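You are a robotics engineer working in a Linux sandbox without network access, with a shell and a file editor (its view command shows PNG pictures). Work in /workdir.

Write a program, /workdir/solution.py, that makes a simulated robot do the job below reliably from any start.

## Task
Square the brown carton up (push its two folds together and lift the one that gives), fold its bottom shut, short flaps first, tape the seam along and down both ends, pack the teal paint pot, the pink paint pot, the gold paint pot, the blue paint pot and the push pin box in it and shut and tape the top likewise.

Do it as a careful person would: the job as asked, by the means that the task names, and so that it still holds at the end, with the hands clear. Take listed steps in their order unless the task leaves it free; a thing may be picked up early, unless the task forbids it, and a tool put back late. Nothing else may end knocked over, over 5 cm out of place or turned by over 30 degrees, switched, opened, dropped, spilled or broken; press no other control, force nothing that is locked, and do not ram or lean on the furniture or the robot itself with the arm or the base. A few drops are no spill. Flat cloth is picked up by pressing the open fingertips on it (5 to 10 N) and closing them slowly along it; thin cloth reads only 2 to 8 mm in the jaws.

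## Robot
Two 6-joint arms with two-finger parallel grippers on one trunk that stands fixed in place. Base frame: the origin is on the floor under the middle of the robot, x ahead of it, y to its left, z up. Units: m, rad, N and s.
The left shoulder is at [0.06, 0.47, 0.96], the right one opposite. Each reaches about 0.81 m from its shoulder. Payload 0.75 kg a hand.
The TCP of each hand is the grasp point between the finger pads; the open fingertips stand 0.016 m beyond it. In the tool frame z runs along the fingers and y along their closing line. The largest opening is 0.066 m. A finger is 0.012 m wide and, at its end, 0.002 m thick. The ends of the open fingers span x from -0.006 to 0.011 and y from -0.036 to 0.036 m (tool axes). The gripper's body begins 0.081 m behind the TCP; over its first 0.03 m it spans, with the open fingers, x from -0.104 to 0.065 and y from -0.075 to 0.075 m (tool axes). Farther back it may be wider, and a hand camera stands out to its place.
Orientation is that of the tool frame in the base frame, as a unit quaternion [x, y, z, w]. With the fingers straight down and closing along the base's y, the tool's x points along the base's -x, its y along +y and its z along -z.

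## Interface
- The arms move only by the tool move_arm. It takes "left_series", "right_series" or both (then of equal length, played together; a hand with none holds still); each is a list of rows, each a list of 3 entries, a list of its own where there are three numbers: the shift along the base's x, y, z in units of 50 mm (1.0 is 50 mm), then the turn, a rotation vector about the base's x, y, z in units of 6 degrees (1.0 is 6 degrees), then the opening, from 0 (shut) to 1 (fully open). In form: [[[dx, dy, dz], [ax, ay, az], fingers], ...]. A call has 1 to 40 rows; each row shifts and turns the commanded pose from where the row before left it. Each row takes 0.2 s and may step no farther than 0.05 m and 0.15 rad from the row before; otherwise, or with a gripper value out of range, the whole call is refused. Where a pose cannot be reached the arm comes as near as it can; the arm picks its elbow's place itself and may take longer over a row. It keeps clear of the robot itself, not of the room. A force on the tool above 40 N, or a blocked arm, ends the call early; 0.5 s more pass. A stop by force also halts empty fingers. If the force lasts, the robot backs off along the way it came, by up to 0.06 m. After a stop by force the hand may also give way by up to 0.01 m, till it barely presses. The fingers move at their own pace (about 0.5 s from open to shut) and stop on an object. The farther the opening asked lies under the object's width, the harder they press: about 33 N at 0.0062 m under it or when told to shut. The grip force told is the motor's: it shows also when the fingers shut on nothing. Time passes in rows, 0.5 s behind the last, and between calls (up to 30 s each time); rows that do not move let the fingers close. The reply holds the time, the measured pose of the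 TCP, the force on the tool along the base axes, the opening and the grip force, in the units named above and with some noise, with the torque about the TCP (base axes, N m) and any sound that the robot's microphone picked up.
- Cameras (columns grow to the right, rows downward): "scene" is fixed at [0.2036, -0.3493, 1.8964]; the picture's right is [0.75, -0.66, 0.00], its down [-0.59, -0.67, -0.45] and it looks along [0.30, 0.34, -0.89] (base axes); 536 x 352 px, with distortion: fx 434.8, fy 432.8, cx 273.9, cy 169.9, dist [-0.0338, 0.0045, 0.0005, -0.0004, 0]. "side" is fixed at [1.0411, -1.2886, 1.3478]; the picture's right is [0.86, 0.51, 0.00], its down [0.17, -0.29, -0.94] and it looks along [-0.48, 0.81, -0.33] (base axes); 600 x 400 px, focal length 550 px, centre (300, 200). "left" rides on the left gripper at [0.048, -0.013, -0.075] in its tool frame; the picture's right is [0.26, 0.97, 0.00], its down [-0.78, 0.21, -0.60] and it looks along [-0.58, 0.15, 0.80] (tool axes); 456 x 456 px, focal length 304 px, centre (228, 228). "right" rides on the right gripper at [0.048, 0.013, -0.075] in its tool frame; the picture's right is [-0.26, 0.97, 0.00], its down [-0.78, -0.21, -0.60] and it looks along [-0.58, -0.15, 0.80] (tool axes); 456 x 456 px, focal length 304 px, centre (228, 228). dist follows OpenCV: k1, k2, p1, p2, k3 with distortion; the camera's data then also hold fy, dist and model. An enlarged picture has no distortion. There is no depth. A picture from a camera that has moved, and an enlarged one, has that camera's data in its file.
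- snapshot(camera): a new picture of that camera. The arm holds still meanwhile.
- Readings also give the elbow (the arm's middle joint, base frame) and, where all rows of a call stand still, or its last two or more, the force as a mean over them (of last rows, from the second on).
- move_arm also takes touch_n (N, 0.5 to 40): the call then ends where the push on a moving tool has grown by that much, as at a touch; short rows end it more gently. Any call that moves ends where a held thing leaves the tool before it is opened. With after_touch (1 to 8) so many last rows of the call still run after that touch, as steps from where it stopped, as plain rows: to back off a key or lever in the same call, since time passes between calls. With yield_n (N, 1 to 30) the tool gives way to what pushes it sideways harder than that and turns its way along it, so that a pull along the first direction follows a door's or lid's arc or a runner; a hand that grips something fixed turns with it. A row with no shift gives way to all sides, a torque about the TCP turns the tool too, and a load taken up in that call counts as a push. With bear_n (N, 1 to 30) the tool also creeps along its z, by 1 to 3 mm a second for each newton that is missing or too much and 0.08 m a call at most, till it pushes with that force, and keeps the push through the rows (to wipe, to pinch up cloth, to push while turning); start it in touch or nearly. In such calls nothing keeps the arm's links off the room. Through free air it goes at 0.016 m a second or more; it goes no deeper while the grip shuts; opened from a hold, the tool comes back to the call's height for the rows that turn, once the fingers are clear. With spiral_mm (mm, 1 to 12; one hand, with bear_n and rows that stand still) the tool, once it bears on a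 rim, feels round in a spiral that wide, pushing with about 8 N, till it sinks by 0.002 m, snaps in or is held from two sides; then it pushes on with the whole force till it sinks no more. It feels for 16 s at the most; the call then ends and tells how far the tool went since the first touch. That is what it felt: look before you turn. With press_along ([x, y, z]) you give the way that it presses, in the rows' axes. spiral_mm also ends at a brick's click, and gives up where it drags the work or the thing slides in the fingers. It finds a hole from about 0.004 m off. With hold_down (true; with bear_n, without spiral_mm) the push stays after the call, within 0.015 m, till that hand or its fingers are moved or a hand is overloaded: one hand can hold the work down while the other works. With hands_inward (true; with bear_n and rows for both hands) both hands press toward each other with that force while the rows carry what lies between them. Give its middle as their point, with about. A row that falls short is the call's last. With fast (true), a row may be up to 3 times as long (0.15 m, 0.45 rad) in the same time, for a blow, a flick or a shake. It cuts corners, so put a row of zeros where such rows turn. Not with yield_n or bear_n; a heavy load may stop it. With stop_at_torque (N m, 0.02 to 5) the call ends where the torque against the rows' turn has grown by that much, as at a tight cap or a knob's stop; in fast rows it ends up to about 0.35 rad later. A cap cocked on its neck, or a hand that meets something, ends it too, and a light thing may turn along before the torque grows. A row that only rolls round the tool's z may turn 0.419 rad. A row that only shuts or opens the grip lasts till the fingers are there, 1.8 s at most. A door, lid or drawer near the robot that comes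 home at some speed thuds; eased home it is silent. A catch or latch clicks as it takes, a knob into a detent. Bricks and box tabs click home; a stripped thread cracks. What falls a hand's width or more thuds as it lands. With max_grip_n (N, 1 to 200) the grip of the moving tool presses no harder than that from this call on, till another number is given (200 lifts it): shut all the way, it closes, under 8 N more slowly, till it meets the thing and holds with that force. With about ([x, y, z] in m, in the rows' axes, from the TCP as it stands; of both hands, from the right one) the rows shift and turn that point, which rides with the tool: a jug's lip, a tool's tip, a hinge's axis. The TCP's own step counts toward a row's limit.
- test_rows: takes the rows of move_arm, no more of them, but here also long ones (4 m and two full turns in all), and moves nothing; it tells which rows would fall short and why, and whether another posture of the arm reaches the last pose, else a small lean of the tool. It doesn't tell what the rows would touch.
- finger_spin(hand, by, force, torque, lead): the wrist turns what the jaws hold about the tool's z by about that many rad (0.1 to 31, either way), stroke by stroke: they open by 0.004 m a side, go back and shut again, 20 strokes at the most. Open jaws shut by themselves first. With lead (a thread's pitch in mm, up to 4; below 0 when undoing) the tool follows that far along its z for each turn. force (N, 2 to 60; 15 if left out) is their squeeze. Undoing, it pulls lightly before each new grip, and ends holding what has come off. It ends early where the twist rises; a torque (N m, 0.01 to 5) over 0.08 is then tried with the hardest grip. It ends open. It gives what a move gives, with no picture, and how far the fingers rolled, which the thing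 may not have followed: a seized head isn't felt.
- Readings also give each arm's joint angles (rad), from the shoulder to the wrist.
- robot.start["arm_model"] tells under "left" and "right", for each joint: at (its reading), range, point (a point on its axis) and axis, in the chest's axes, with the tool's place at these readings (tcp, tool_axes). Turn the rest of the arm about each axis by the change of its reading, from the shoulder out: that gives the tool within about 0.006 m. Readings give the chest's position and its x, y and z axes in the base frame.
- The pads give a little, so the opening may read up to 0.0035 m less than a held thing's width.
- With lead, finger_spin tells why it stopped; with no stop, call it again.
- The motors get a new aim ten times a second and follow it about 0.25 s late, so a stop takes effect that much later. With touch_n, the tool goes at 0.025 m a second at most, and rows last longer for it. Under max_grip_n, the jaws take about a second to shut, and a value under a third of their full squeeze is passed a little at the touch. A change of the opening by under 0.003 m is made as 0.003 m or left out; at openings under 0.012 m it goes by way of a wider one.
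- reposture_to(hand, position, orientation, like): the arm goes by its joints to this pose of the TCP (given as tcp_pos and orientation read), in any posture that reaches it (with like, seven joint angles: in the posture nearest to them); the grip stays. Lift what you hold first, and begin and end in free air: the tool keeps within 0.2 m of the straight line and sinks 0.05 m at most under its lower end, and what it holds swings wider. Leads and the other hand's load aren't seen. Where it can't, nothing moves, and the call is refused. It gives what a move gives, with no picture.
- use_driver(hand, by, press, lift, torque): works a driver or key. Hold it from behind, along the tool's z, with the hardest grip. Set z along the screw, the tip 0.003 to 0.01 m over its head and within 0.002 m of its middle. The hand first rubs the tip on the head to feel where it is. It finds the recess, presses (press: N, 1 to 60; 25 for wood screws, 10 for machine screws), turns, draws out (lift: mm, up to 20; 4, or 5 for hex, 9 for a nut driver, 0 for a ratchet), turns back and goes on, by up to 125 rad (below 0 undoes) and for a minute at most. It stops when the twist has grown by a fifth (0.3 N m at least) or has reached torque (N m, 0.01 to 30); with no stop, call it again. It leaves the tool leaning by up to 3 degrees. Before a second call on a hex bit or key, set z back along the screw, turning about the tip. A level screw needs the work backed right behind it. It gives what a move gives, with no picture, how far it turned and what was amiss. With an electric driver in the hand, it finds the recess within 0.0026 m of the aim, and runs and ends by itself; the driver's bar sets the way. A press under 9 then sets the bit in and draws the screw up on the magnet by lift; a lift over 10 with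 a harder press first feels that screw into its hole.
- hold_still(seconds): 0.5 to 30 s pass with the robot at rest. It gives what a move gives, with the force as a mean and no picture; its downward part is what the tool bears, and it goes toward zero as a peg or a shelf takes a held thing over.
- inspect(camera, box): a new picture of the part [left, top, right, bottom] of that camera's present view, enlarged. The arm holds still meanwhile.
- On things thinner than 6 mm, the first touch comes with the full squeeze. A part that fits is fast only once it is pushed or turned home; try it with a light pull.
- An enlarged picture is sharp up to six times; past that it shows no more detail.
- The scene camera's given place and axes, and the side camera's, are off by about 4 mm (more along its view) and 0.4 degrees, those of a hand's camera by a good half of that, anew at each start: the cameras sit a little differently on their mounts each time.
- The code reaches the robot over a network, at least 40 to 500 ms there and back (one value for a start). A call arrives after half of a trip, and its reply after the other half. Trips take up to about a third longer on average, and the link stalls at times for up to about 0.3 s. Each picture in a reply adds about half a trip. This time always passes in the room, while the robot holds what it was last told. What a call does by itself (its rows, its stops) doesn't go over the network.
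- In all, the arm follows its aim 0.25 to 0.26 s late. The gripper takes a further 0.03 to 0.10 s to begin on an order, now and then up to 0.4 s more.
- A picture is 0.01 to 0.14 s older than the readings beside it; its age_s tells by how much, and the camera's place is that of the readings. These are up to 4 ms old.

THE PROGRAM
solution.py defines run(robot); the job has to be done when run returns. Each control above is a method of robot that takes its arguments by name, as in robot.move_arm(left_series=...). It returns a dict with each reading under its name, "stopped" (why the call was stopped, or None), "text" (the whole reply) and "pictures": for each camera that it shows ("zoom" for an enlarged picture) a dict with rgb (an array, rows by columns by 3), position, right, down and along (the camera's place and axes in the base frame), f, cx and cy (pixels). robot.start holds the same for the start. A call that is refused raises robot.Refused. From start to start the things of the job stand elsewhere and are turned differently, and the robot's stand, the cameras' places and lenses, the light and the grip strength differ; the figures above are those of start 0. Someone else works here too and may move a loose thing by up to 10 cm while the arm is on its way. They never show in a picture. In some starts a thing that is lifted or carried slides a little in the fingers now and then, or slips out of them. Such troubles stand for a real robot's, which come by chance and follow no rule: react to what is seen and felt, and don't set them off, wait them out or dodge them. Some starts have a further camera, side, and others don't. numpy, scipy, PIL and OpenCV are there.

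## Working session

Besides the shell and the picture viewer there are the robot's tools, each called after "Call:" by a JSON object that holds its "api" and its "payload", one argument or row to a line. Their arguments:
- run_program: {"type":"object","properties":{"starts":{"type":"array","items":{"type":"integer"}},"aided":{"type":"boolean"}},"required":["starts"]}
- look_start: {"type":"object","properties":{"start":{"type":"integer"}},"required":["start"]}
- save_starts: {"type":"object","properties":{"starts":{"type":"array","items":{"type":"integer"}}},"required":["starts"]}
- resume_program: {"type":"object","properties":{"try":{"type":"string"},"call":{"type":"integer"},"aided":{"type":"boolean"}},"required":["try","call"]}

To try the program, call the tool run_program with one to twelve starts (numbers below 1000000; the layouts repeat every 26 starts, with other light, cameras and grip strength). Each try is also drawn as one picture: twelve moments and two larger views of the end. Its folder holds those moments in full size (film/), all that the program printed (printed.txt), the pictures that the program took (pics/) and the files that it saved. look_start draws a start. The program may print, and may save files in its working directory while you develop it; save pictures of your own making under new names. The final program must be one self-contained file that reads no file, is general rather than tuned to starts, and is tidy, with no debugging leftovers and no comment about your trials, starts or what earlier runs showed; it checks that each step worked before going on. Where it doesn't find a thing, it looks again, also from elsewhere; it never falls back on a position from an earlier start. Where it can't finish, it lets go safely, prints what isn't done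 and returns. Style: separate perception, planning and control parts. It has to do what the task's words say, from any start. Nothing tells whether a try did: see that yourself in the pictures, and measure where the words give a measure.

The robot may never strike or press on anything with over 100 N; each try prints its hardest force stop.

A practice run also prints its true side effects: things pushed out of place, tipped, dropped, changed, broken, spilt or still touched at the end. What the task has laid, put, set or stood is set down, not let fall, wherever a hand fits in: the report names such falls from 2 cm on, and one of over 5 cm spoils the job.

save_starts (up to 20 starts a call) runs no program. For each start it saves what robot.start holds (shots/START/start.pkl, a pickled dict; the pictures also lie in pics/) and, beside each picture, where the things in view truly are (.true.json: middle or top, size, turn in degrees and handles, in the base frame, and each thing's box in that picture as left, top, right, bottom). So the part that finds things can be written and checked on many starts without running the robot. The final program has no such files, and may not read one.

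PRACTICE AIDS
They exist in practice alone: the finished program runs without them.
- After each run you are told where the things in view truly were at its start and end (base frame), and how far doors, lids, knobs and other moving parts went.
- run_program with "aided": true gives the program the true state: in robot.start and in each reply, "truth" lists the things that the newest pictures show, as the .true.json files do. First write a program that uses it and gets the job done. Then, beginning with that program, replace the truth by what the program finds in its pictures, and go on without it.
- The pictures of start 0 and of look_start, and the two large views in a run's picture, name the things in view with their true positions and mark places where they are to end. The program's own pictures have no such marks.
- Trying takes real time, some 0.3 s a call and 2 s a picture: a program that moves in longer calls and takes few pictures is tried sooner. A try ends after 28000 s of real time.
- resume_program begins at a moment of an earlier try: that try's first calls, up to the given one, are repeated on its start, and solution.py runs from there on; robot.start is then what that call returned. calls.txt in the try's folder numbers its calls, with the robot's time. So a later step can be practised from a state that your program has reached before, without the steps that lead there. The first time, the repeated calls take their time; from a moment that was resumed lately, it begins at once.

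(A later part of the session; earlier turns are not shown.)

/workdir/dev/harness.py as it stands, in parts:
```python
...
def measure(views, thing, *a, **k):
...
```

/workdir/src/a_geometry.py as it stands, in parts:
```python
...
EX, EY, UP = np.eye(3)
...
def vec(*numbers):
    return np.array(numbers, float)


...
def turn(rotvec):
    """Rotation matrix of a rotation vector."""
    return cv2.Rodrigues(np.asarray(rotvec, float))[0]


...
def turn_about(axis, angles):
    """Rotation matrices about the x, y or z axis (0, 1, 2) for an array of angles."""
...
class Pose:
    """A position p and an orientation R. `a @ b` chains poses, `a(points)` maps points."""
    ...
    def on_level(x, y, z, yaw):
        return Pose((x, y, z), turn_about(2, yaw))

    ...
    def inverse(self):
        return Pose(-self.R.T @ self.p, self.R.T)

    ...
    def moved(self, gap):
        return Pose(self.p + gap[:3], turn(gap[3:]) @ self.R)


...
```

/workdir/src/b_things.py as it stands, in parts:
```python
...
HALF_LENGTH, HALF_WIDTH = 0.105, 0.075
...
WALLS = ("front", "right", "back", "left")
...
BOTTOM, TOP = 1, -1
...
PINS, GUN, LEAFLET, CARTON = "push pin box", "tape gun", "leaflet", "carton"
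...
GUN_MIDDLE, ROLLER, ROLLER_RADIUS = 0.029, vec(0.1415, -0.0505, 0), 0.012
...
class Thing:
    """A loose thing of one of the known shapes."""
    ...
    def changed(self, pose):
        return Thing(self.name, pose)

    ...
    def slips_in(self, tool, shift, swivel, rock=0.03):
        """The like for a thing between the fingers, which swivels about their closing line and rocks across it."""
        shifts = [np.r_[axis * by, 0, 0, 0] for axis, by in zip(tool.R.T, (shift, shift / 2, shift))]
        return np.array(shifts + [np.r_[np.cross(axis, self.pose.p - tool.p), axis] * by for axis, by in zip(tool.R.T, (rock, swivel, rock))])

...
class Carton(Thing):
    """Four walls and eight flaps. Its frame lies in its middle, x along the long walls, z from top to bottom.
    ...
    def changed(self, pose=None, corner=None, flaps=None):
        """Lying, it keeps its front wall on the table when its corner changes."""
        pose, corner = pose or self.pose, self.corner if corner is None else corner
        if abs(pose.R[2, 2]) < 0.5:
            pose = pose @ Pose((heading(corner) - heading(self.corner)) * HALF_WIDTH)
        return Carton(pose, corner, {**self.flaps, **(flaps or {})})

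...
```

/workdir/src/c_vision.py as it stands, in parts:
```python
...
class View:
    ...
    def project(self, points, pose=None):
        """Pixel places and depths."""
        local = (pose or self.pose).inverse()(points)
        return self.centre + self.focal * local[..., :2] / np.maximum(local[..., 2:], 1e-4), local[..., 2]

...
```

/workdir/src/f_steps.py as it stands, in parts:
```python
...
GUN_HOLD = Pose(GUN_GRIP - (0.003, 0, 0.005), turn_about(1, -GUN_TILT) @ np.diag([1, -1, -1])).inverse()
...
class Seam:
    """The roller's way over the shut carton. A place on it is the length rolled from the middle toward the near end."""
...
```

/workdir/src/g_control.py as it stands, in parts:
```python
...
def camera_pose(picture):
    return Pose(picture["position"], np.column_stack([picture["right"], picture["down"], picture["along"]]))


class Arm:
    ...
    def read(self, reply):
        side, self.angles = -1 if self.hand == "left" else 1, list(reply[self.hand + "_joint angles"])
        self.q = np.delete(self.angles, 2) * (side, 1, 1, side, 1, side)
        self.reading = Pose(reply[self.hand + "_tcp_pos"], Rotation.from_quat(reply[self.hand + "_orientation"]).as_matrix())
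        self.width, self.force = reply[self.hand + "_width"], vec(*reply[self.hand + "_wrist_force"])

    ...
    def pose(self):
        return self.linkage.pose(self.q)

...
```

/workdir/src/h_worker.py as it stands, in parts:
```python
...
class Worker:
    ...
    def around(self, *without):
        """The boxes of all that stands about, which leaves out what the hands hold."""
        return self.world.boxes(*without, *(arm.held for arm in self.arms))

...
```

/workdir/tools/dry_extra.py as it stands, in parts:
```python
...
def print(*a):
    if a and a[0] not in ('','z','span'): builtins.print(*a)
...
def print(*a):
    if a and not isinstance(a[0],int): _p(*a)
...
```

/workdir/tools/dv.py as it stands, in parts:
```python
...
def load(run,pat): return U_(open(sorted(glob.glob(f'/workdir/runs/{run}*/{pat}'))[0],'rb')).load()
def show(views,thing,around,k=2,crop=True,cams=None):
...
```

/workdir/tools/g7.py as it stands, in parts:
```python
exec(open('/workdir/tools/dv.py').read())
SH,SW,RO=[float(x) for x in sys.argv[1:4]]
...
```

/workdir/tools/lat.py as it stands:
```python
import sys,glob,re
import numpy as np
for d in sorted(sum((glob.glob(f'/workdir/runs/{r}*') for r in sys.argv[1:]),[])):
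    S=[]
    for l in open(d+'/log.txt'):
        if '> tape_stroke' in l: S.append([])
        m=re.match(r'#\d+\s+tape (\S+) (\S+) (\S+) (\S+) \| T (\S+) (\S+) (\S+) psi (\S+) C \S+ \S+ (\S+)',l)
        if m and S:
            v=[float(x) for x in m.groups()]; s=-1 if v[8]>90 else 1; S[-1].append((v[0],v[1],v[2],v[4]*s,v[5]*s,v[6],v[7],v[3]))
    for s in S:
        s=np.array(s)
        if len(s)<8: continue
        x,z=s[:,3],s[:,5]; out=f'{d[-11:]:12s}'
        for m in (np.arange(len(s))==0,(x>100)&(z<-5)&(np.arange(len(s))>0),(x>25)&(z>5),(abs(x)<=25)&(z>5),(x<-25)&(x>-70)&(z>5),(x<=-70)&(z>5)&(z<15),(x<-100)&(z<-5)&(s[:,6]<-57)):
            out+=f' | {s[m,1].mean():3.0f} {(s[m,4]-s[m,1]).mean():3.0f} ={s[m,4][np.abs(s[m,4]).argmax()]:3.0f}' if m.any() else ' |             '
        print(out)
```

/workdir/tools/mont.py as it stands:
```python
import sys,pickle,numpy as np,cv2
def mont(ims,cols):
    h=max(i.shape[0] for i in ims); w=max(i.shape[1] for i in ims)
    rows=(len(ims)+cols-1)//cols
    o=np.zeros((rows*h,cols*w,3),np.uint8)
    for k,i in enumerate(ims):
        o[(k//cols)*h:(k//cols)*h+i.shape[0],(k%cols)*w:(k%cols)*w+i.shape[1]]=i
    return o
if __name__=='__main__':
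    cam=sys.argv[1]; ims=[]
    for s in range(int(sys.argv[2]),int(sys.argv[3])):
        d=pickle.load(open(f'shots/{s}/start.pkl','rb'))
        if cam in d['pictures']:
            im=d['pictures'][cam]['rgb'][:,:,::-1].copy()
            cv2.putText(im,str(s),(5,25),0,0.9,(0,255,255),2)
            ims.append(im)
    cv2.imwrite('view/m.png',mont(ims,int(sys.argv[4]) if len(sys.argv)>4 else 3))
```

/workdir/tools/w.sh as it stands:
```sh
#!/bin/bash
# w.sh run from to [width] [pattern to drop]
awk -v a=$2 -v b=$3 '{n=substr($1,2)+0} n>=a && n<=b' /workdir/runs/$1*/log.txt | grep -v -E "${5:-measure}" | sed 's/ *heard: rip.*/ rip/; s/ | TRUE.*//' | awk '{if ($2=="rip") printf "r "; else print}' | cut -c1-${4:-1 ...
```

```bash
cd /workdir; python3 tools/lat.py 138; for s in 53 55 59 65 57; do echo == $s; grep -h -E "redness|tape_holds" runs/138_start$s/log.txt | cut -c1-90 | head -14; done
```

```text
138_start53  |  -3 -12 =-15 |  -2 -14 =-20 |  -3  -7 =-15 |  -2   0 = -3 |  -1   1 = -1 |  -2   2 =  2 |  -4   2 =-12
138_start53  |  -3 -10 =-13 |  -2 -14 =-20 |  -3  -9 =-17 |  -1   1 = -1 |   0   1 =  2 |  -1   2 =  2 |  -5 -11 =-68
138_start53  |  -4 -10 =-14 |  -2 -16 =-20 |  -3  -9 =-18 |  -1   0 = -1 |   0   2 =  3 |  -2   3 =  2 |  -5  -8 =-55
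138_start54  |  -2  -1 = -3 |  -1  -5 = -8 |  -0  -1 = -7 |  -1   0 = -1 |   0   1 =  2 |   0   3 =  6 |  -1   5 =  6
138_start54  |  -1  -2 = -3 |   1  -4 = -5 |   2  -3 = -2 |   3  -1 =  2 |   1  -0 =  2 |   2  -1 =  6 |   2   3 =  7
138_start55  |  -1 -15 =-16 |  -0  18 = 35 |   1  24 = 30 |  -0  19 = 19 |  -0  19 = 19 |  -2  20 = 17 |  -2  17 = 18
138_start55  |  -1  11 = 10 |  -1  12 = 16 |   1  11 = 17 |  -1   2 =  1 |  -1   4 =  4 |   0   6 =  8 |  -1  16 = 16
138_start55  |   0   2 =  2 |   0  -3 = -7 |   0  -0 = -5 |  -1   1 =  2 |  -1   2 =  1 |  -1   3 =  3 |  -0  -1 = -7
138_start56  |  -2 -26 =-28 |  -2   5 =-30 |  -1 -32 =-61 |  -1 -89 =-101 |              |              |             
138_start57  |   2  -3 = -1 |   2  -5 = -7 |   2   5 = 11 |   0  -3 = -3 |   0   0 = -1 |   0  -0 =  0 |  -0 -22 =-29
138_start57  |  -3  -1 = -4 |   0  -3 = -8 |   0   1 =  6 |  -1   2 =  1 |              |              |             
138_start57  |  -2   3 =  1 |   0  -2 = -5 |   0   5 = 10 |  -1   2 =  2 |              |              |             
138_start57  |   1   3 =  4 |   2  -1 =  3 |   1   4 = 10 |  -0   1 =  1 |  -1   1 =  1 |   2  -1 =  1 |   1 -20 =-24
138_start58  |  -2 -16 =-18 |  -1 -10 =-13 |  -1  -3 =-17 |  -2  -1 = -3 |  -0  -2 = -3 |  -0  -2 = -2 |  -2   1 = -7
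138_start58  |  -6  -1 = -7 |  -4  -0 = -6 |  -3   1 = -7 |  -3   0 = -3 |  -2   1 = -2 |  -2   1 = -1 |  -4   1 = -7
138_start59  |   0  -3 = -3 |  -1  -4 = -6 |   1  -2 = -4 |  -1   0 = -1 |   0  -0 =  3 |   0   1 =  3 |  -0  -2 =-11
138_start59  |   0  -2 = -2 |   0  -7 = -9 |   1  -2 = -4 |  -1   3 =  3 |   0   5 =  6 |  -1   4 =  5 |  -1   2 = -6
138_start59  |  -2  -5 = -7 |  -2  -5 = -8 |  -0  -1 = -5 |  -2   3 =  3 |  -1   4 =  4 |  -2   3 =  3 |  -2   2 = -7
138_start60  |  -1 -12 =-13 |   0 -11 =-14 |   1  -7 =-11 |   1   1 =  3 |  -0   2 =  3 |   0   3 =  5 |  -1   4 =  5
138_start60  |  -1 -14 =-15 |   1 -12 =-15 |   2  -7 =-10 |  -0  -2 = -3 |   1   1 =  3 |  -1   0 = -2 |  -0  -0 = -3
138_start62  |   0  -7 = -7 |   1 -13 =-15 |   2  -6 =-11 |   1   5 =  7 |   0   2 =  3 |   0   4 =  9 |   2   6 = 11
138_start62  |   4  -6 = -2 |   5 -11 =-10 |   6  -6 = -6 |   3  -1 =  2 |   2  -0 =  2 |   4   2 = 11 |   5   5 = 12
138_start65  |   0  -5 = -5 |  -0  -6 =-10 |   1  -2 =  4 |   0  -1 = -1 |   0   0 =  1 |  -0  -0 = -1 |   1   2 =  7
138_start65  |  -2   1 = -1 |  -0   2 =  6 |   1   4 =  7 |  -0   1 =  3 |   1   1 =  4 |  -2   0 = -2 |   0  -1 = -8
138_start65  |   1  -1 = -0 |   1   1 =  5 |   2   4 = 10 |   0   2 =  2 |   0   1 =  1 |   0   3 =  7 |   1   0 =  6
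138_start65  |   3  -3 =  0 |   2  -3 = -2 |   3  -1 =  8 |   1   2 =  4 |   0   1 =  2 |   1   2 =  5 |   2   2 = 10
138_start65  |   3  -1 =  2 |   1  -3 = -5 |   2   1 =  8 |  -1   1 = -2 |  -0   2 =  2 |   0   2 =  5 |   1   4 =  8
138_start65  |   2  -2 = -0 |   2  -2 = -2 |   3   0 =  8 |  -0   2 =  3 |   0   2 =  3 |   1   2 =  7 |   1   3 =  8
== 53
#416    redness 1.9 1.9 1.9 1.9 1.8 1.9 1.9 1.9 1.9 1.9 2.2 2.4 2.7 2.9 3.1 3.0
#418    redness 2.0 2.0 2.0 2.0 2.0 2.0 1.9 1.9 2.0 2.0 2.0 1.9 1.9 1.9 2.0 1.9
#418 tape_holds left True
#420    redness 1.9 1.8 1.8 1.8 1.8 1.8 1.8 1.8 1.8 1.8 3.5 2.9 2.4 2.1 1.9 1.7
#422    redness 1.7 1.7 1.7 1.7 1.6 1.7 1.7 1.7 1.8 1.9 1.7 1.7 1.1 1.0 1.1 1.0
#424    redness 1.6 1.5 1.5 1.4 1.4 1.3 1.3 1.3 1.3 1.3 1.8 1.7 1.0 1.0 1.0 1.0
#424 tape_holds right False
#598    redness 1.8 1.8 1.9 1.8 1.8 1.9 1.9 1.9 1.9 1.9 1.9 2.2 2.4 2.7 2.9 3.1
#600    redness 2.0 2.0 2.0 2.0 1.9 2.0 1.9 1.9 2.0 2.0 2.0 1.9 1.9 1.9 1.9 2.0
#600 tape_holds left True
#602    redness 1.9 1.8 1.8 1.8 1.8 1.8 1.8 1.8 1.8 1.8 3.1 2.6 2.3 2.1 1.9 1.7
#604    redness 1.7 1.7 1.7 1.7 1.6 1.7 1.7 1.8 1.9 1.9 1.7 1.7 1.2 1.0 1.0 1.0
#606    redness 1.6 1.5 1.4 1.3 1.3 1.3 1.3 1.3 1.3 1.3 1.9 1.8 1.0 1.0 1.0 1.0
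#606 tape_holds right False
== 55
#451    redness 0.0 0.0 0.1 0.1 0.6 0.6 0.6 0.6 0.6 0.7 1.1 1.1 1.2 1.3 1.4 1.5
#453    redness 0.2 0.1 0.1 0.2 0.9 0.9 0.9 1.0 1.5 1.7 1.0 1.0 1.6 2.0 2.0 2.0
#455    redness 0.4 0.3 0.2 0.2 0.9 0.9 1.0 1.3 1.7 1.6 1.0 1.0 1.6 1.9 1.9 1.9
#457    redness 0.1 0.1 0.1 0.3 0.6 0.8 0.9 1.2 1.8 1.5 1.0 1.0 1.6 1.9 1.9 1.9
#457 tape_holds left False
#630    redness 1.9 1.9 1.9 2.0 1.9 1.9 1.9 1.9 1.9 1.9 1.6 1.5 1.5 1.5 1.5 1.5
#632    redness 2.0 2.0 2.0 2.0 2.0 2.0 2.0 2.0 2.0 2.0 2.0 2.0 2.0 2.0 2.0 2.0
#632 tape_holds left True
#634    redness 1.9 1.9 1.9 1.9 2.0 1.9 1.9 1.9 2.0 1.9 2.5 2.1 2.0 2.0 1.9 2.0
#636    redness 1.8 1.8 1.8 1.7 1.7 1.7 1.8 1.8 1.9 1.9 1.7 1.7 1.7 1.8 1.7 1.7
#636 tape_holds right True
#1240    redness 1.9 1.9 1.9 1.9 1.9 1.9 1.9 1.9 1.9 1.9 1.5 1.4 1.4 1.3 1.3 1.3
#1242    redness 2.0 2.0 2.0 2.0 2.0 2.0 2.0 2.0 2.0 2.0 1.9 1.9 1.9 1.9 1.8 1.8
#1242 tape_holds left True
== 59
#464    redness 1.9 1.9 2.0 2.0 1.9 2.0 2.0 2.0 2.0 2.0 1.3 2.1 2.7 2.9 3.1 3.2
#466    redness 2.0 2.0 2.0 2.0 2.0 2.0 2.0 2.0 2.0 2.0 1.0 1.0 1.0 1.0 1.0 1.1
#468    redness 1.9 2.0 2.0 2.0 2.0 2.0 1.9 2.0 2.0 2.1 1.0 1.0 1.0 1.0 1.0 1.3
#470    redness 2.0 2.0 2.0 2.0 2.0 2.0 2.0 2.0 2.0 2.1 1.0 1.0 1.0 1.0 1.0 1.4
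#470 tape_holds left False
#674    redness 1.9 1.9 1.9 1.9 1.9 1.9 2.0 2.0 2.0 2.0 1.0 1.7 2.3 2.8 3.0 3.1
#676    redness 2.0 2.0 2.0 2.0 2.0 2.0 2.0 2.0 2.0 2.0 1.0 1.0 1.0 1.0 1.0 1.2
#678    redness 1.9 2.0 2.0 2.0 2.0 2.0 2.0 2.0 2.0 2.1 1.0 1.0 1.0 1.0 1.0 1.2
#680    redness 2.0 2.0 2.0 2.0 2.0 2.0 2.0 2.0 2.0 2.1 1.0 1.0 1.0 1.0 1.1 1.7
#680 tape_holds left False
#883    redness 1.9 1.9 2.0 1.9 1.9 1.9 2.0 2.0 2.0 2.0 1.3 1.9 2.5 2.8 3.0 3.1
#885    redness 2.0 2.0 2.0 2.0 2.0 2.0 2.0 2.0 2.0 2.0 1.0 1.0 1.0 1.0 1.0 1.1
#887    redness 1.9 2.0 2.0 2.0 2.0 2.0 1.9 2.0 2.0 2.1 1.0 1.0 1.0 1.0 1.0 1.2
#889    redness 2.0 2.0 2.0 2.0 2.0 2.0 2.0 2.0 2.0 2.1 1.0 1.0 1.0 1.0 1.1 1.4
== 65
#456    redness 1.8 1.9 1.9 1.9 1.9 1.9 1.9 1.9 1.9 1.9 2.3 2.5 2.7 2.9 3.1 3.3
#458    redness 2.0 2.0 1.9 1.9 1.9 1.9 1.9 2.0 2.0 2.0 1.0 1.0 1.4 1.9 1.9 1.9
#460    redness 2.0 1.9 1.9 1.9 1.9 1.9 1.9 2.0 1.9 2.0 1.0 1.0 1.4 1.9 1.9 1.9
#462    redness 2.0 2.0 1.9 2.0 1.9 1.9 2.0 1.9 2.0 2.0 1.0 1.0 1.3 1.9 1.9 1.9
#462 tape_holds left False
#669    redness 1.9 1.8 1.9 1.9 1.9 1.9 1.9 1.9 1.9 2.0 2.1 2.3 2.5 2.6 2.8 3.0
#671    redness 2.0 1.9 1.9 2.0 1.9 1.9 1.9 2.0 2.0 2.0 1.0 1.0 1.5 1.9 1.9 1.9
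#673    redness 2.0 1.9 1.9 2.0 1.9 1.9 1.9 1.9 2.0 2.0 1.0 1.0 1.6 1.9 1.9 1.9
#675    redness 1.9 2.0 1.9 2.0 2.0 2.0 2.0 1.9 2.0 2.0 1.0 1.0 1.4 1.9 1.9 1.9
#675 tape_holds left False
#881    redness 1.9 1.8 1.9 1.9 1.9 1.9 1.9 1.9 1.9 2.0 2.2 2.4 2.5 2.7 2.8 3.0
#883    redness 2.0 2.0 2.0 1.9 2.0 1.9 2.0 1.9 2.0 2.0 2.0 1.9 1.9 1.9 1.9 1.9
#883 tape_holds left True
#885    redness 1.8 1.8 1.8 1.8 1.8 1.8 1.8 1.8 1.8 1.8 3.7 2.8 2.4 2.1 2.0 1.9
== 57
#478    redness 1.9 1.9 1.9 1.9 1.9 1.9 1.9 1.8 1.9 1.9 1.8 1.8 1.8 1.8 1.8 1.8
#480    redness 2.0 2.0 2.0 1.9 2.0 2.0 2.0 2.0 2.0 2.0 1.9 1.9 1.9 1.9 1.9 1.9
#480 tape_holds left True
#482    redness 1.9 1.9 1.9 1.9 1.9 1.9 1.9 1.9 2.0 1.9 2.0 2.0 2.0 2.0 2.0 2.0
#484    redness 1.5 1.5 1.6 1.6 1.7 1.7 1.7 1.8 1.8 1.8 1.6 1.7 1.7 1.7 1.7 1.6
#484 tape_holds right True
#1263    redness 1.9 1.9 1.9 1.9 1.9 1.9 1.8 1.9 1.8 1.8 1.0 1.0 1.0 1.0 1.0 1.0
#1265    redness 1.9 1.9 1.9 1.9 1.9 1.9 1.9 1.9 1.9 1.9 1.0 1.0 1.0 1.0 1.0 1.0
#1267    redness 1.9 1.9 2.0 2.0 2.0 1.9 1.9 1.9 1.9 1.9 1.0 1.0 1.0 1.0 1.0 1.0
#1269    redness 1.9 1.9 1.9 2.0 1.9 1.9 1.9 1.9 1.9 1.9 1.0 1.0 1.0 1.0 1.0 1.0
#1269 tape_holds left False
```

```bash
cd /workdir; python3 tools/lat.py 131 | cut -c1-60; for s in 53 56 58 55 60; do echo == $s; grep -E "gun taken|gun seen|measure.*tape gun" runs/138_start$s/log.txt | awk '/gun taken/{n++} n==1' | head -3 | cut -c1-170; done; grep -n "def look_at_gun" -A16 old/src_131/j_job.py
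```

```text
131_start11  |   2   0 =  2 |   2  -3 = -4 |   4  -4 =  7 | 
131_start11  |   2   4 =  6 |   1  -1 =  6 |   2  -1 =  7 | 
131_start11  |   4   3 =  7 |   3  -1 =  7 |   4  -4 =  7 | 
131_start20  |  -1   3 =  2 |  -1  -2 = -5 |   1  -1 = -6 | 
131_start20  |  -1   1 = -0 |  -1   0 = -7 |   1   1 =  9 | 
131_start27  |  -2  -7 = -9 |  -1  -8 =-12 |   1  -2 = -5 | 
131_start27  |  -1   0 = -1 |   0  -2 = -3 |   0   2 =  7 | 
131_start28  |   0   1 =  1 |   1  -3 = -4 |   2  -1 =  5 | 
131_start28  |   2   1 =  3 |   1  -2 =  3 |   4   0 =  8 | 
131_start30  |  -2   2 = -0 |  -3  -2 = -8 |  -1  -6 =-13 | 
131_start30  |  -1  -3 = -4 |  -1  -4 = -7 |  -1  -2 = -7 | 
131_start33  |   0  -1 = -1 |  -0  -4 = -6 |   0   0 = -7 | 
131_start33  |   0   1 =  1 |  -0  -4 = -9 |   1  -1 =  5 | 
131_start33  |  -3   1 = -2 |  -3   1 = -5 |  -3   1 = -6 | 
131_start33  |  -5   0 = -5 |  -4  -3 =-11 |  -4   0 = -8 | 
131_start33  |  -4  -1 = -5 |  -5  -3 =-12 |  -5   0 = -8 | 
/131_start9  |   1  -8 = -7 |   1  -5 = -9 |   1  -3 = -5 | 
/131_start9  |   1   0 =  1 |   1  -2 = -4 |   1  -0 = -5 | 
== 53
#268 gun taken 19.2 | hold -54.5 -9.8 -15.7 rot 8.7 -41.3 -2.7 EST -54.3 -18.1 -20.0 rot 2.6 -42.9 0.0
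#273    measure share 0.36 of 126 EST tape gun 617.4 -163.7 1018.6 yaw 20.6 TRUE ([0.616, -0.172, 1.019], -95.0, 88, True)
#273 gun seen None | hold -58.2 -19.6 -29.4 rot 7.2 -40.7 -2.0 EST -54.3 -18.0 -19.9 rot 2.7 -43.3 0.4
== 56
#328 gun taken 19.2 | hold -59.0 -15.0 -21.3 rot 1.9 -41.5 -0.1 EST -56.2 -19.4 -21.7 rot -0.5 -49.0 -3.2
#334    measure share 0.21 of 144 EST tape gun 602.9 -161.9 1026.8 yaw -94.3 TRUE ([0.604, -0.168, 1.021], -132.0, 83, True)
#334 gun seen None | hold -62.7 -22.0 -23.4 rot 8.0 -41.0 -4.6 EST -56.2 -19.4 -21.7 rot -1.3 -48.4 -3.6
== 58
#281 gun taken 18.9 | hold -55.8 -12.4 -24.2 rot 10.7 -40.1 -3.8 EST -55.6 -18.9 -21.8 rot 3.1 -42.2 -1.3
#286    measure share 0.34 of 117 EST tape gun 617.5 -156.3 1023.5 yaw -15.9 TRUE ([0.617, -0.159, 1.025], -123.0, 89, True)
#286 gun seen None | hold -54.4 -20.3 -23.0 rot 6.3 -40.9 -2.5 EST -55.7 -18.9 -21.8 rot 1.7 -43.2 -2.9
== 55
#310 gun taken 19.3 | hold -53.7 -18.4 -18.8 rot 3.5 -42.2 -1.6 EST -53.8 -18.8 -21.2 rot 3.5 -42.6 -1.4
#315    measure share 0.24 of 137 EST tape gun 611.3 -160.5 1021.8 yaw -108.1 TRUE ([0.604, -0.16, 1.02], -143.0, 87, True)
#315 gun seen None | hold -58.7 -14.4 -23.4 rot 4.4 -39.2 -0.4 EST -53.8 -18.8 -21.3 rot 5.2 -42.2 -2.1
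== 60
#311 gun taken 19.1 | hold -58.5 -11.5 -16.7 rot 8.4 -41.5 -3.4 EST -55.3 -18.2 -20.0 rot 2.2 -42.2 -0.3
#316    measure share 0.31 of 144 EST tape gun 619.9 -158.6 1021.0 yaw 31.1 TRUE ([0.62, -0.166, 1.018], -82.0, 89, True)
#316 gun seen None | hold -60.6 -20.1 -27.6 rot 6.5 -41.0 -2.2 EST -55.3 -18.1 -20.0 rot 1.8 -42.5 0.0
380:    def look_at_gun(self, *views):
381-        """Measures how the gun lies in the right hand, with the scene camera and in some further views."""
382-        arm, best = self.right, 0.28
383-        arm.check_hold()
384-        pose = arm.pose @ arm.hold
385-        views = [view for view in views if view] + [self.rig.scene_view(pose((0.03, 0, 0)), 0.22)]
386-        for swivel in (0, 0.12, -0.12, 0.27, -0.27):
387-            guess = Thing(GUN, pose.turned(arm.pose.R[:, 1] * swivel, arm.pose.p))
388-            gun, fit = measure(views, guess, self.around(), guess.slips_in(arm.pose, 0.007, 0.08, 0.06))
389-            if fit.share > best:
390-                arm.take_up(GUN, arm.pose.inverse() @ gun.pose)
391-                best = fit.share + 0.05
392-            if best > 0.6:
393-                break
394-
395-    def put_back(self, arm):
396-        """Sets the gun's nose down where it lay and lets it swing flat."""
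```

```bash
cd /workdir; cat >> tools/dv.py <<'E'
class Past:
    """views of an earlier run, by call number"""
    def __init__(s,run,tag='surveyed'):
        s.d=sorted(glob.glob(f'/workdir/runs/{run}*'))[0]; s.job,s.T=load(run,f'cp_{tag}_*'); s.R=pickle.load(open(s.d+'/rec.pkl','rb'))
        calls=[l.split() for l in open(s.d+'/calls.txt')]; calls=[int(c[0]) for c in calls if c and c[-1] in('snapshot','inspect')]
        pics=sorted((f for f in glob.glob(s.d+'/pics/*.png') if not f.split('/')[-1].startswith('000')),key=lambda f:int(f.split('/')[-1].split('_')[0]))
        s.pics=dict(zip(calls[-len(pics):],pics)); s.log=open(s.d+'/log.txt').read().split('\n')
    def at(s,call,widths=(.066,.019)):
        for a,w in zip(s.job.arms,widths):
            r=[x for x in s.R if x[0]<=call and x[1]==a.hand]
            if r: a.q=r[-1][3]; a.goal=r[-1][2]
            a.width=w
    def view(s,call,widths=(.066,.019)):
        s.at(call,widths); f=s.pics[call]; p=json.load(open(f[:-4]+'.json')); p['rgb']=cv2.imread(f)[...,::-1]; cam=f[:-4].split('_')[-1]; rig=s.job.rig
        if cam=='zoom': return rig.view('scene',p,camera_pose(p).moved(rig.scene_error))
        a=rig.arms[cam]; return rig.view(cam,p,a.pose@a.mount.moved(a.linkage.camera_error))
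    def cam(s,call): return s.pics[call][:-4].split('_')[-1]
E
cat > /tmp/p.py <<'E'
exec(open('tools/dv.py').read())
ims=[]
for run,c in (('138_start53',273),('138_start56',334),('138_start55',315)):
    P=Past(run,'bottom'); calls=[k for k in P.pics if c-3<=k<=c]; print([(k,P.cam(k)) for k in calls])
    V=[P.view(k) for k in calls if P.cam(k)!='right']; arm=P.job.right
    g=Thing(GUN,arm.pose@GUN_HOLD); A=P.job.around(GUN)
    t,f=measure(V,g,A,g.slips_in(arm.pose,.007,.08,.06)); print(t.pose.p,f.share,f.seen)
    ims+=[cv2.resize(i,(450,int(450*i.shape[0]/i.shape[1]))) for i in show(V,t,A,2)]
cv2.imwrite('view/m.png',mont(ims[::2]+ims[1::2],3))
E
OMP_NUM_THREADS=1 python3 /tmp/p.py
```

```text
[(271, 'left'), (272, 'right'), (273, 'zoom')]
[ 0.615 -0.167  1.018] 0.46551724137931033 134
[(332, 'left'), (333, 'right'), (334, 'zoom')]
[ 0.597 -0.165  1.024] 0.3813559322033898 141
[(313, 'left'), (314, 'right'), (315, 'zoom')]
[ 0.605 -0.163  1.021] 0.4806201550387597 147
```

View /workdir/view/m.png

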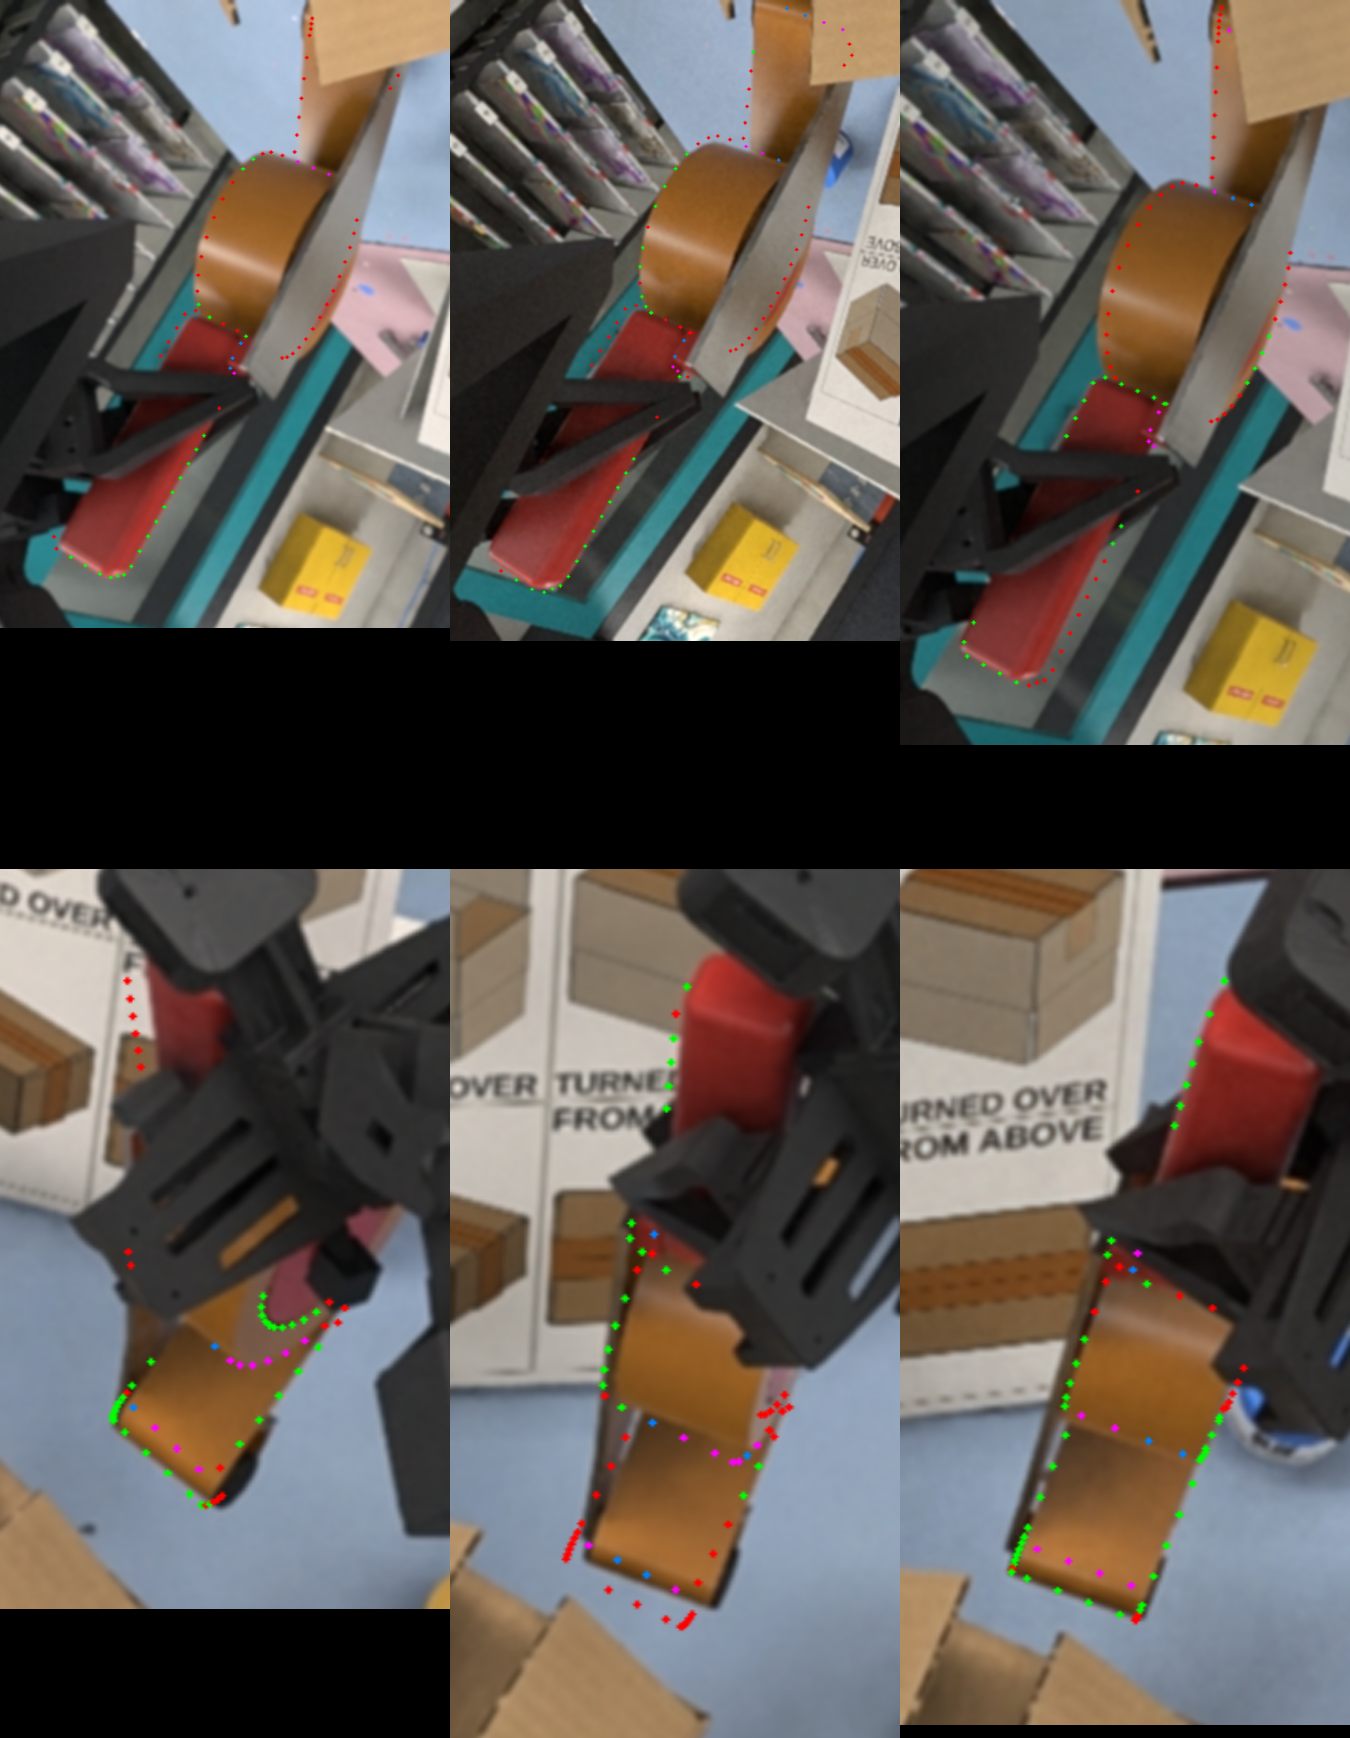

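```bash
cd /workdir; cat > tools/gunset.py <<'E'
exec(open('/workdir/tools/dv.py').read())
import re
def holdof(v): return Pose(vec(*v[:3])/1e3,turn(np.radians(v[3:6]))@np.diag([1.,-1,-1])).inverse()
def looks(run):
    P=Past(run,'bottom'); out=[]; n=0; car=None; prior=None
    for l in P.log:
        if '> tape_stroke' in l: n=0
        if '> put_back' in l: n=9
        m=re.match(r'#(\d+)\s+tape .* C (\S+) (\S+) (\S+)',l)
        if m: car=[float(x) for x in m.groups()[1:]]
        m=re.match(r'#(\d+)\s+measure .*EST corner (\S+) (.*)front (\S+) (\S+) (\S+) yaw (\S+)',l)
        if m: est=m.groups()
        m=re.match(r'#(\d+) gun (seen None|taken \S+) \| hold (.*) rot (.*) EST (.*) rot (.*)',l)
        if m:
            c=int(m.group(1)); t=[float(x) for x in (m.group(3)+' '+m.group(4)).split()]; e=[float(x) for x in (m.group(5)+' '+m.group(6)).split()]
            if 'seen' in m.group(2):
                fl={}
                for w,en,a in re.findall(r'(\w)([TB])=(\S+)',est[2]): fl[{x[0]:x for x in WALLS}[w],BOTTOM if en=='B' else TOP]=rad(float(a))
                top=float(est[5])<820; yaw=rad(float(est[6]))
                f=Pose.on_level(*vec(*map(float,est[3:6]))/1e3,yaw)@Pose(R=turn_about(0,np.pi*top))
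                carton=Carton(f@Pose(EY*HALF_WIDTH),np.pi/2).changed(flaps=fl)
                if n in(1,2,3): carton=carton.changed(flaps={(w,carton.upper_end):np.pi/2 for w in WALLS})
                out.append(dict(run=run,call=c,kind=n,true=holdof(t),est=holdof(e),P=P,carton=carton)); n+=1
    return out
def views(L):
    P=L['P']; c=L['call']; V={P.cam(k):P.view(k) for k in P.pics if c-2<=k<=c}; P.at(c); P.job.world.things[CARTON]=L['carton']; return V,P.job.right.pose
E
cat > /tmp/p.py <<'E'
exec(open('tools/gunset.py').read())
ims=[]
for run in ('138_start53','138_start57','138_start65'):
    for L in looks(run)[:4]:
        V,tool=views(L); g=Thing(GUN,tool@L['true'])
        i=show([V['zoom']],g,L['P'].job.around(GUN),1,False)[0]; p=V['zoom'].project(g.pose(ROLLER))[0].astype(int); lo=np.clip(p-165,0,np.array(i.shape[1::-1])-330)
        ims.append(i[lo[1]:lo[1]+330,lo[0]:lo[0]+330])
cv2.imwrite('view/m.png',mont(ims,4))
E
OMP_NUM_THREADS=1 python3 /tmp/p.py
```

```text
(no output)
```

View /workdir/view/m.png

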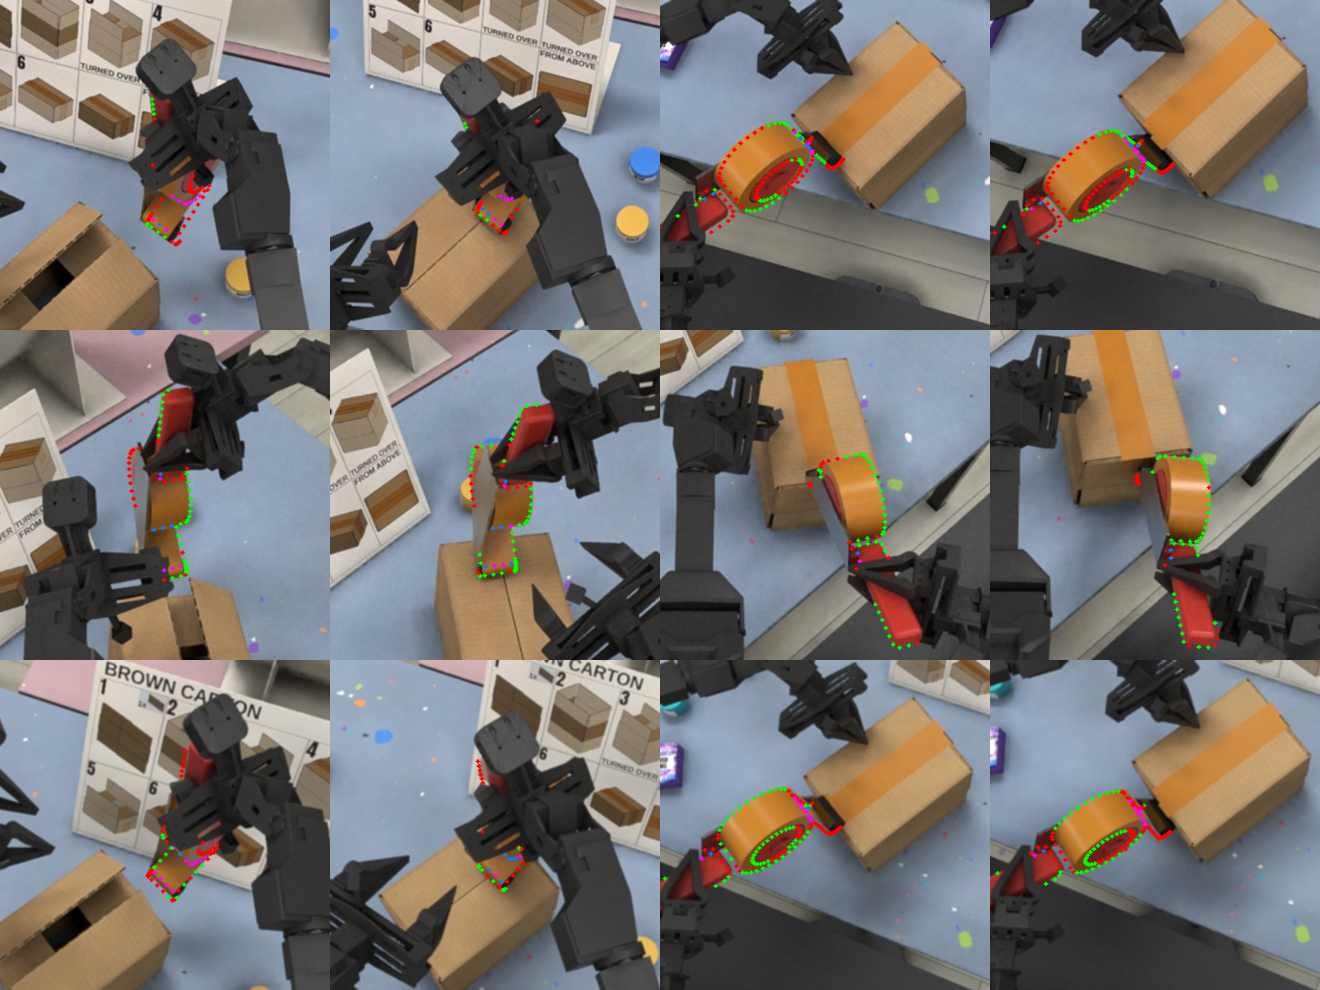

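```bash
cd /workdir; cat > /tmp/p.py <<'E'
exec(open('tools/gunset.py').read())
for d in sorted(glob.glob('runs/13[678]*')):
    run=d[5:]
    if not glob.glob(d+'/cp_bottom*'): continue
    out=run[4:]+' '
    for L in looks(run):
        P=L['P']; P.at(L['call']); tool=P.job.right.pose; f=Seam(L['carton']).frame
        e=f.inverse()((tool@L['est'])(ROLLER))-f.inverse()((tool@L['true'])(ROLLER))
        sh=[l for l in P.log if l.startswith(f"#{L['call']} ") and 'share' in l]
        if L['kind']==0: out+='\n   '
        if L['kind']<4: out+=f" | {sh[-1].split()[3] if sh else ''} "+' '.join(f'{x*1e3:3.0f}' for x in e)
    print(out)
E
OMP_NUM_THREADS=1 python3 /tmp/p.py;  tools/w.sh 138_start57 415 465 125 'measure|redness|drive' | tail -26
```

```text
start53 
    | 0.36  -6  21   3 | 0.84  -3   3   0 | 0.77  -3   2   5 | 0.80  -2   0   5
    | 0.28  -4  15   3 | 0.65  -3   5  -0 | 0.74  -3   2   3 | 0.82  -2   1   4
    | 0.32  -6  18   3 | 0.50  -2   4  -1 | 0.71  -2   3   4 | 0.80  -2   0   5
start54 
    | 0.54  -0  -2   1 | 0.62   1  -4   1 | 0.82  -1  -1   7 | 0.72  -0  -3  11
    | 0.53   1   2   3 | 0.73  -1  -4   0 | 0.75  -1  -3   8 | 0.71  -1  -3   8
start55 
    | 0.24  10  12   3 | 0.25  -0 -24   0 | 0.36   1 -20  -4 | 0.34   2 -18  -0
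    | 0.14   1 -12   8 | 0.49  -3  -7  -0 | 0.34  -2 -14  -8 | 0.32   4 -17   2
    | 0.50   3   0  -2 | 0.66  -0  -4   1 | 0.72   2   1  -1 | 0.79  -0  -1   0
start56 
    | 0.21   2  31   0
start57 
    | 0.49  -2   3   0 | 0.59  -1  -3   0 | 0.47  -8  -4  -6 | 0.17   4  25   6
    | 0.51   2  -2  -1 | 0.68  -1  -1   0
    | 0.56  -1  -2   0 | 0.68  -3  -1  -1
    | 0.53   0  -2  -1 | 0.67  -3  -2   1 | 0.46  -4  -5  -5 | 0.21   3  23   7
start58 
    | 0.34   4  11  -3 | 0.80  -5  -1  -2 | 0.82  -4  -3  -5 | 0.91  -5  -3  -3
    | 0.59  -3  -2  -1 | 0.71  -6   0  -2 | 0.81  -5  -3  -6 | 0.87  -3  -1  -3
start59 
    | 0.42   2   2  -1 | 0.67  -4  -4   1 | 0.75  -1  -6  -3 | 0.51   3  -2   6
    | 0.56   1  -1  -0 | 0.63   0  -5  -0 | 0.70  -1  -7  -1 | 0.56   4  -4   8
    | 0.43   1  -3   0 | 0.63  -0  -6  -0 | 0.72   0  -6   1 | 0.60   7  -5   8
start60 
    | 0.31  -6  15   5 | 0.81  -2   0   3 | 0.66  -5   0   4 | 0.71  -5  -0   6
    | 0.25  -9  16   7 | 0.72  -7   1   3 | 0.61  -7   0   1 | 0.69  -6   3   2
start62 
    | 0.41   3  12  -0 | 0.68   1  -1  -1 | 0.73   5  -2   5 | 0.79   4  -3   4
    | 0.42   4  10  -1 | 0.59   1   3   0 | 0.79   5  -2   6 | 0.80   5  -3   5
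start65 
    | 0.45   8   8   1 | 0.69  -1   4   1 | 0.79   4  -1  -1 | 0.73   5  -1  -0
    | 0.53   3  -1   0 | 0.70   1   1   1 | 0.66   1  -3  -2 | 0.56   8  -1   9
    | 0.56   2   3   2 | 0.68  -1   0   1 | 0.66   1  -1  -4 | 0.55   7   1   5
    | 0.53   4   4   2 | 0.84  -0   1   1 | 0.66   3  -0  -1 | 0.55  10  -4   9
    | 0.56   5   5   2 | 0.79  -1  -0   0 | 0.63   3  -0   0 | 0.54   9  -2  12
    | 0.53   5   2   3 | 0.77   1   1  -1 | 0.60   3  -2  -1 | 0.45   9  -2  12
#416      tape -93 0 12 19 | T -88 0 12 psi -11 C 421 -49 -31 sw 0.8/-0.0 grip 14/14
r #418      tape -93 2 20 19 | T -90 5 20 psi -11 C 421 -49 -31 sw 1.8/0.2 grip 16/16
#420      tape -93 4 21 19 | T -90 6 22 psi -10 C 421 -49 -31 sw 2.1/0.3 grip 16/17
#422      tape -98 1 22 19 | T -104 7 20 psi -22 C 421 -49 -31 sw 2.8/0.1 grip 14/14
#424      tape -102 2 19 19 | T -101 6 19 psi -38 C 421 -49 -31 sw 2.5/0.3 grip 14/15
#426      tape -105 1 21 19 | T -103 8 21 psi -53 C 421 -49 -31 sw 3.5/0.3 grip 13/14
#428      tape -109 1 23 19 | T -107 9 25 psi -68 C 421 -49 -31 sw 3.7/0.3 grip 13/14
#431 gun seen None | hold -61.6 -17.9 -21.3 rot 5.1 -27.3 1.0 EST -59.5 -23.8 -16.8 rot 3.1 -24.4 5.2
#431 > set_roller   
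#432      tape -111 1 20 19 | T -103 5 23 psi -69 C 421 -49 -31 sw 3.0/0.3 grip 11/14
#434      tape -111 1 20 19 | T -101 5 24 psi -69 C 421 -49 -31 sw 2.8/0.4 grip 11/14
#436      tape -123 0 16 19 | T -115 5 19 psi -69 C 421 -49 -31 sw 3.1/0.2 grip 10/13
#438      tape -128 1 1 19 | T -120 4 4 psi -69 C 421 -49 -31 sw 2.7/0.2 grip 11/15
#440      tape -130 2 -7 19 | T -121 6 -4 psi -69 C 421 -49 -31 sw 3.1/0.5 grip 11/14
#442      tape -130 1 -18 19 | T -123 4 -16 psi -68 C 421 -49 -31 sw 2.8/0.5 grip 10/13
r #444      tape -121 -0 -22 20 | T -123 -26 -30 psi -66 C 421 -49 -31 sw -7.3/-0.0 grip 8/14
#446      tape -121 -0 -33 20 | T -124 -25 -40 psi -65 C 421 -49 -31 sw -7.4/-0.1 grip 9/14
#449 gun seen None | hold -62.6 -19.2 -21.3 rot -4.9 -17.0 6.0 EST -60.1 -24.0 -16.8 rot 3.3 -24.7 5.2
#449 > set_roller   
#450      tape -131 0 -31 20 | T -134 -25 -40 psi -65 C 421 -49 -31 sw -7.2/0.3 grip 8/13
#452      tape -131 0 -31 20 | T -135 -26 -40 psi -65 C 421 -49 -31 sw -7.3/0.3 grip 7/13
#454      tape -119 -1 -36 20 | T -123 -28 -45 psi -65 C 421 -49 -31 sw -8.1/-0.2 grip 8/14
#456      tape -120 -2 -49 20 | T -124 -29 -60 psi -64 C 421 -49 -31 sw -8.2/-0.4 grip 8/13
#458      tape -127 0 -45 20 | T -130 -24 -55 psi -65 C 421 -49 -31 sw -6.9/0.2 grip 8/13
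#459     heard: snap 
#461 > put_back right
```

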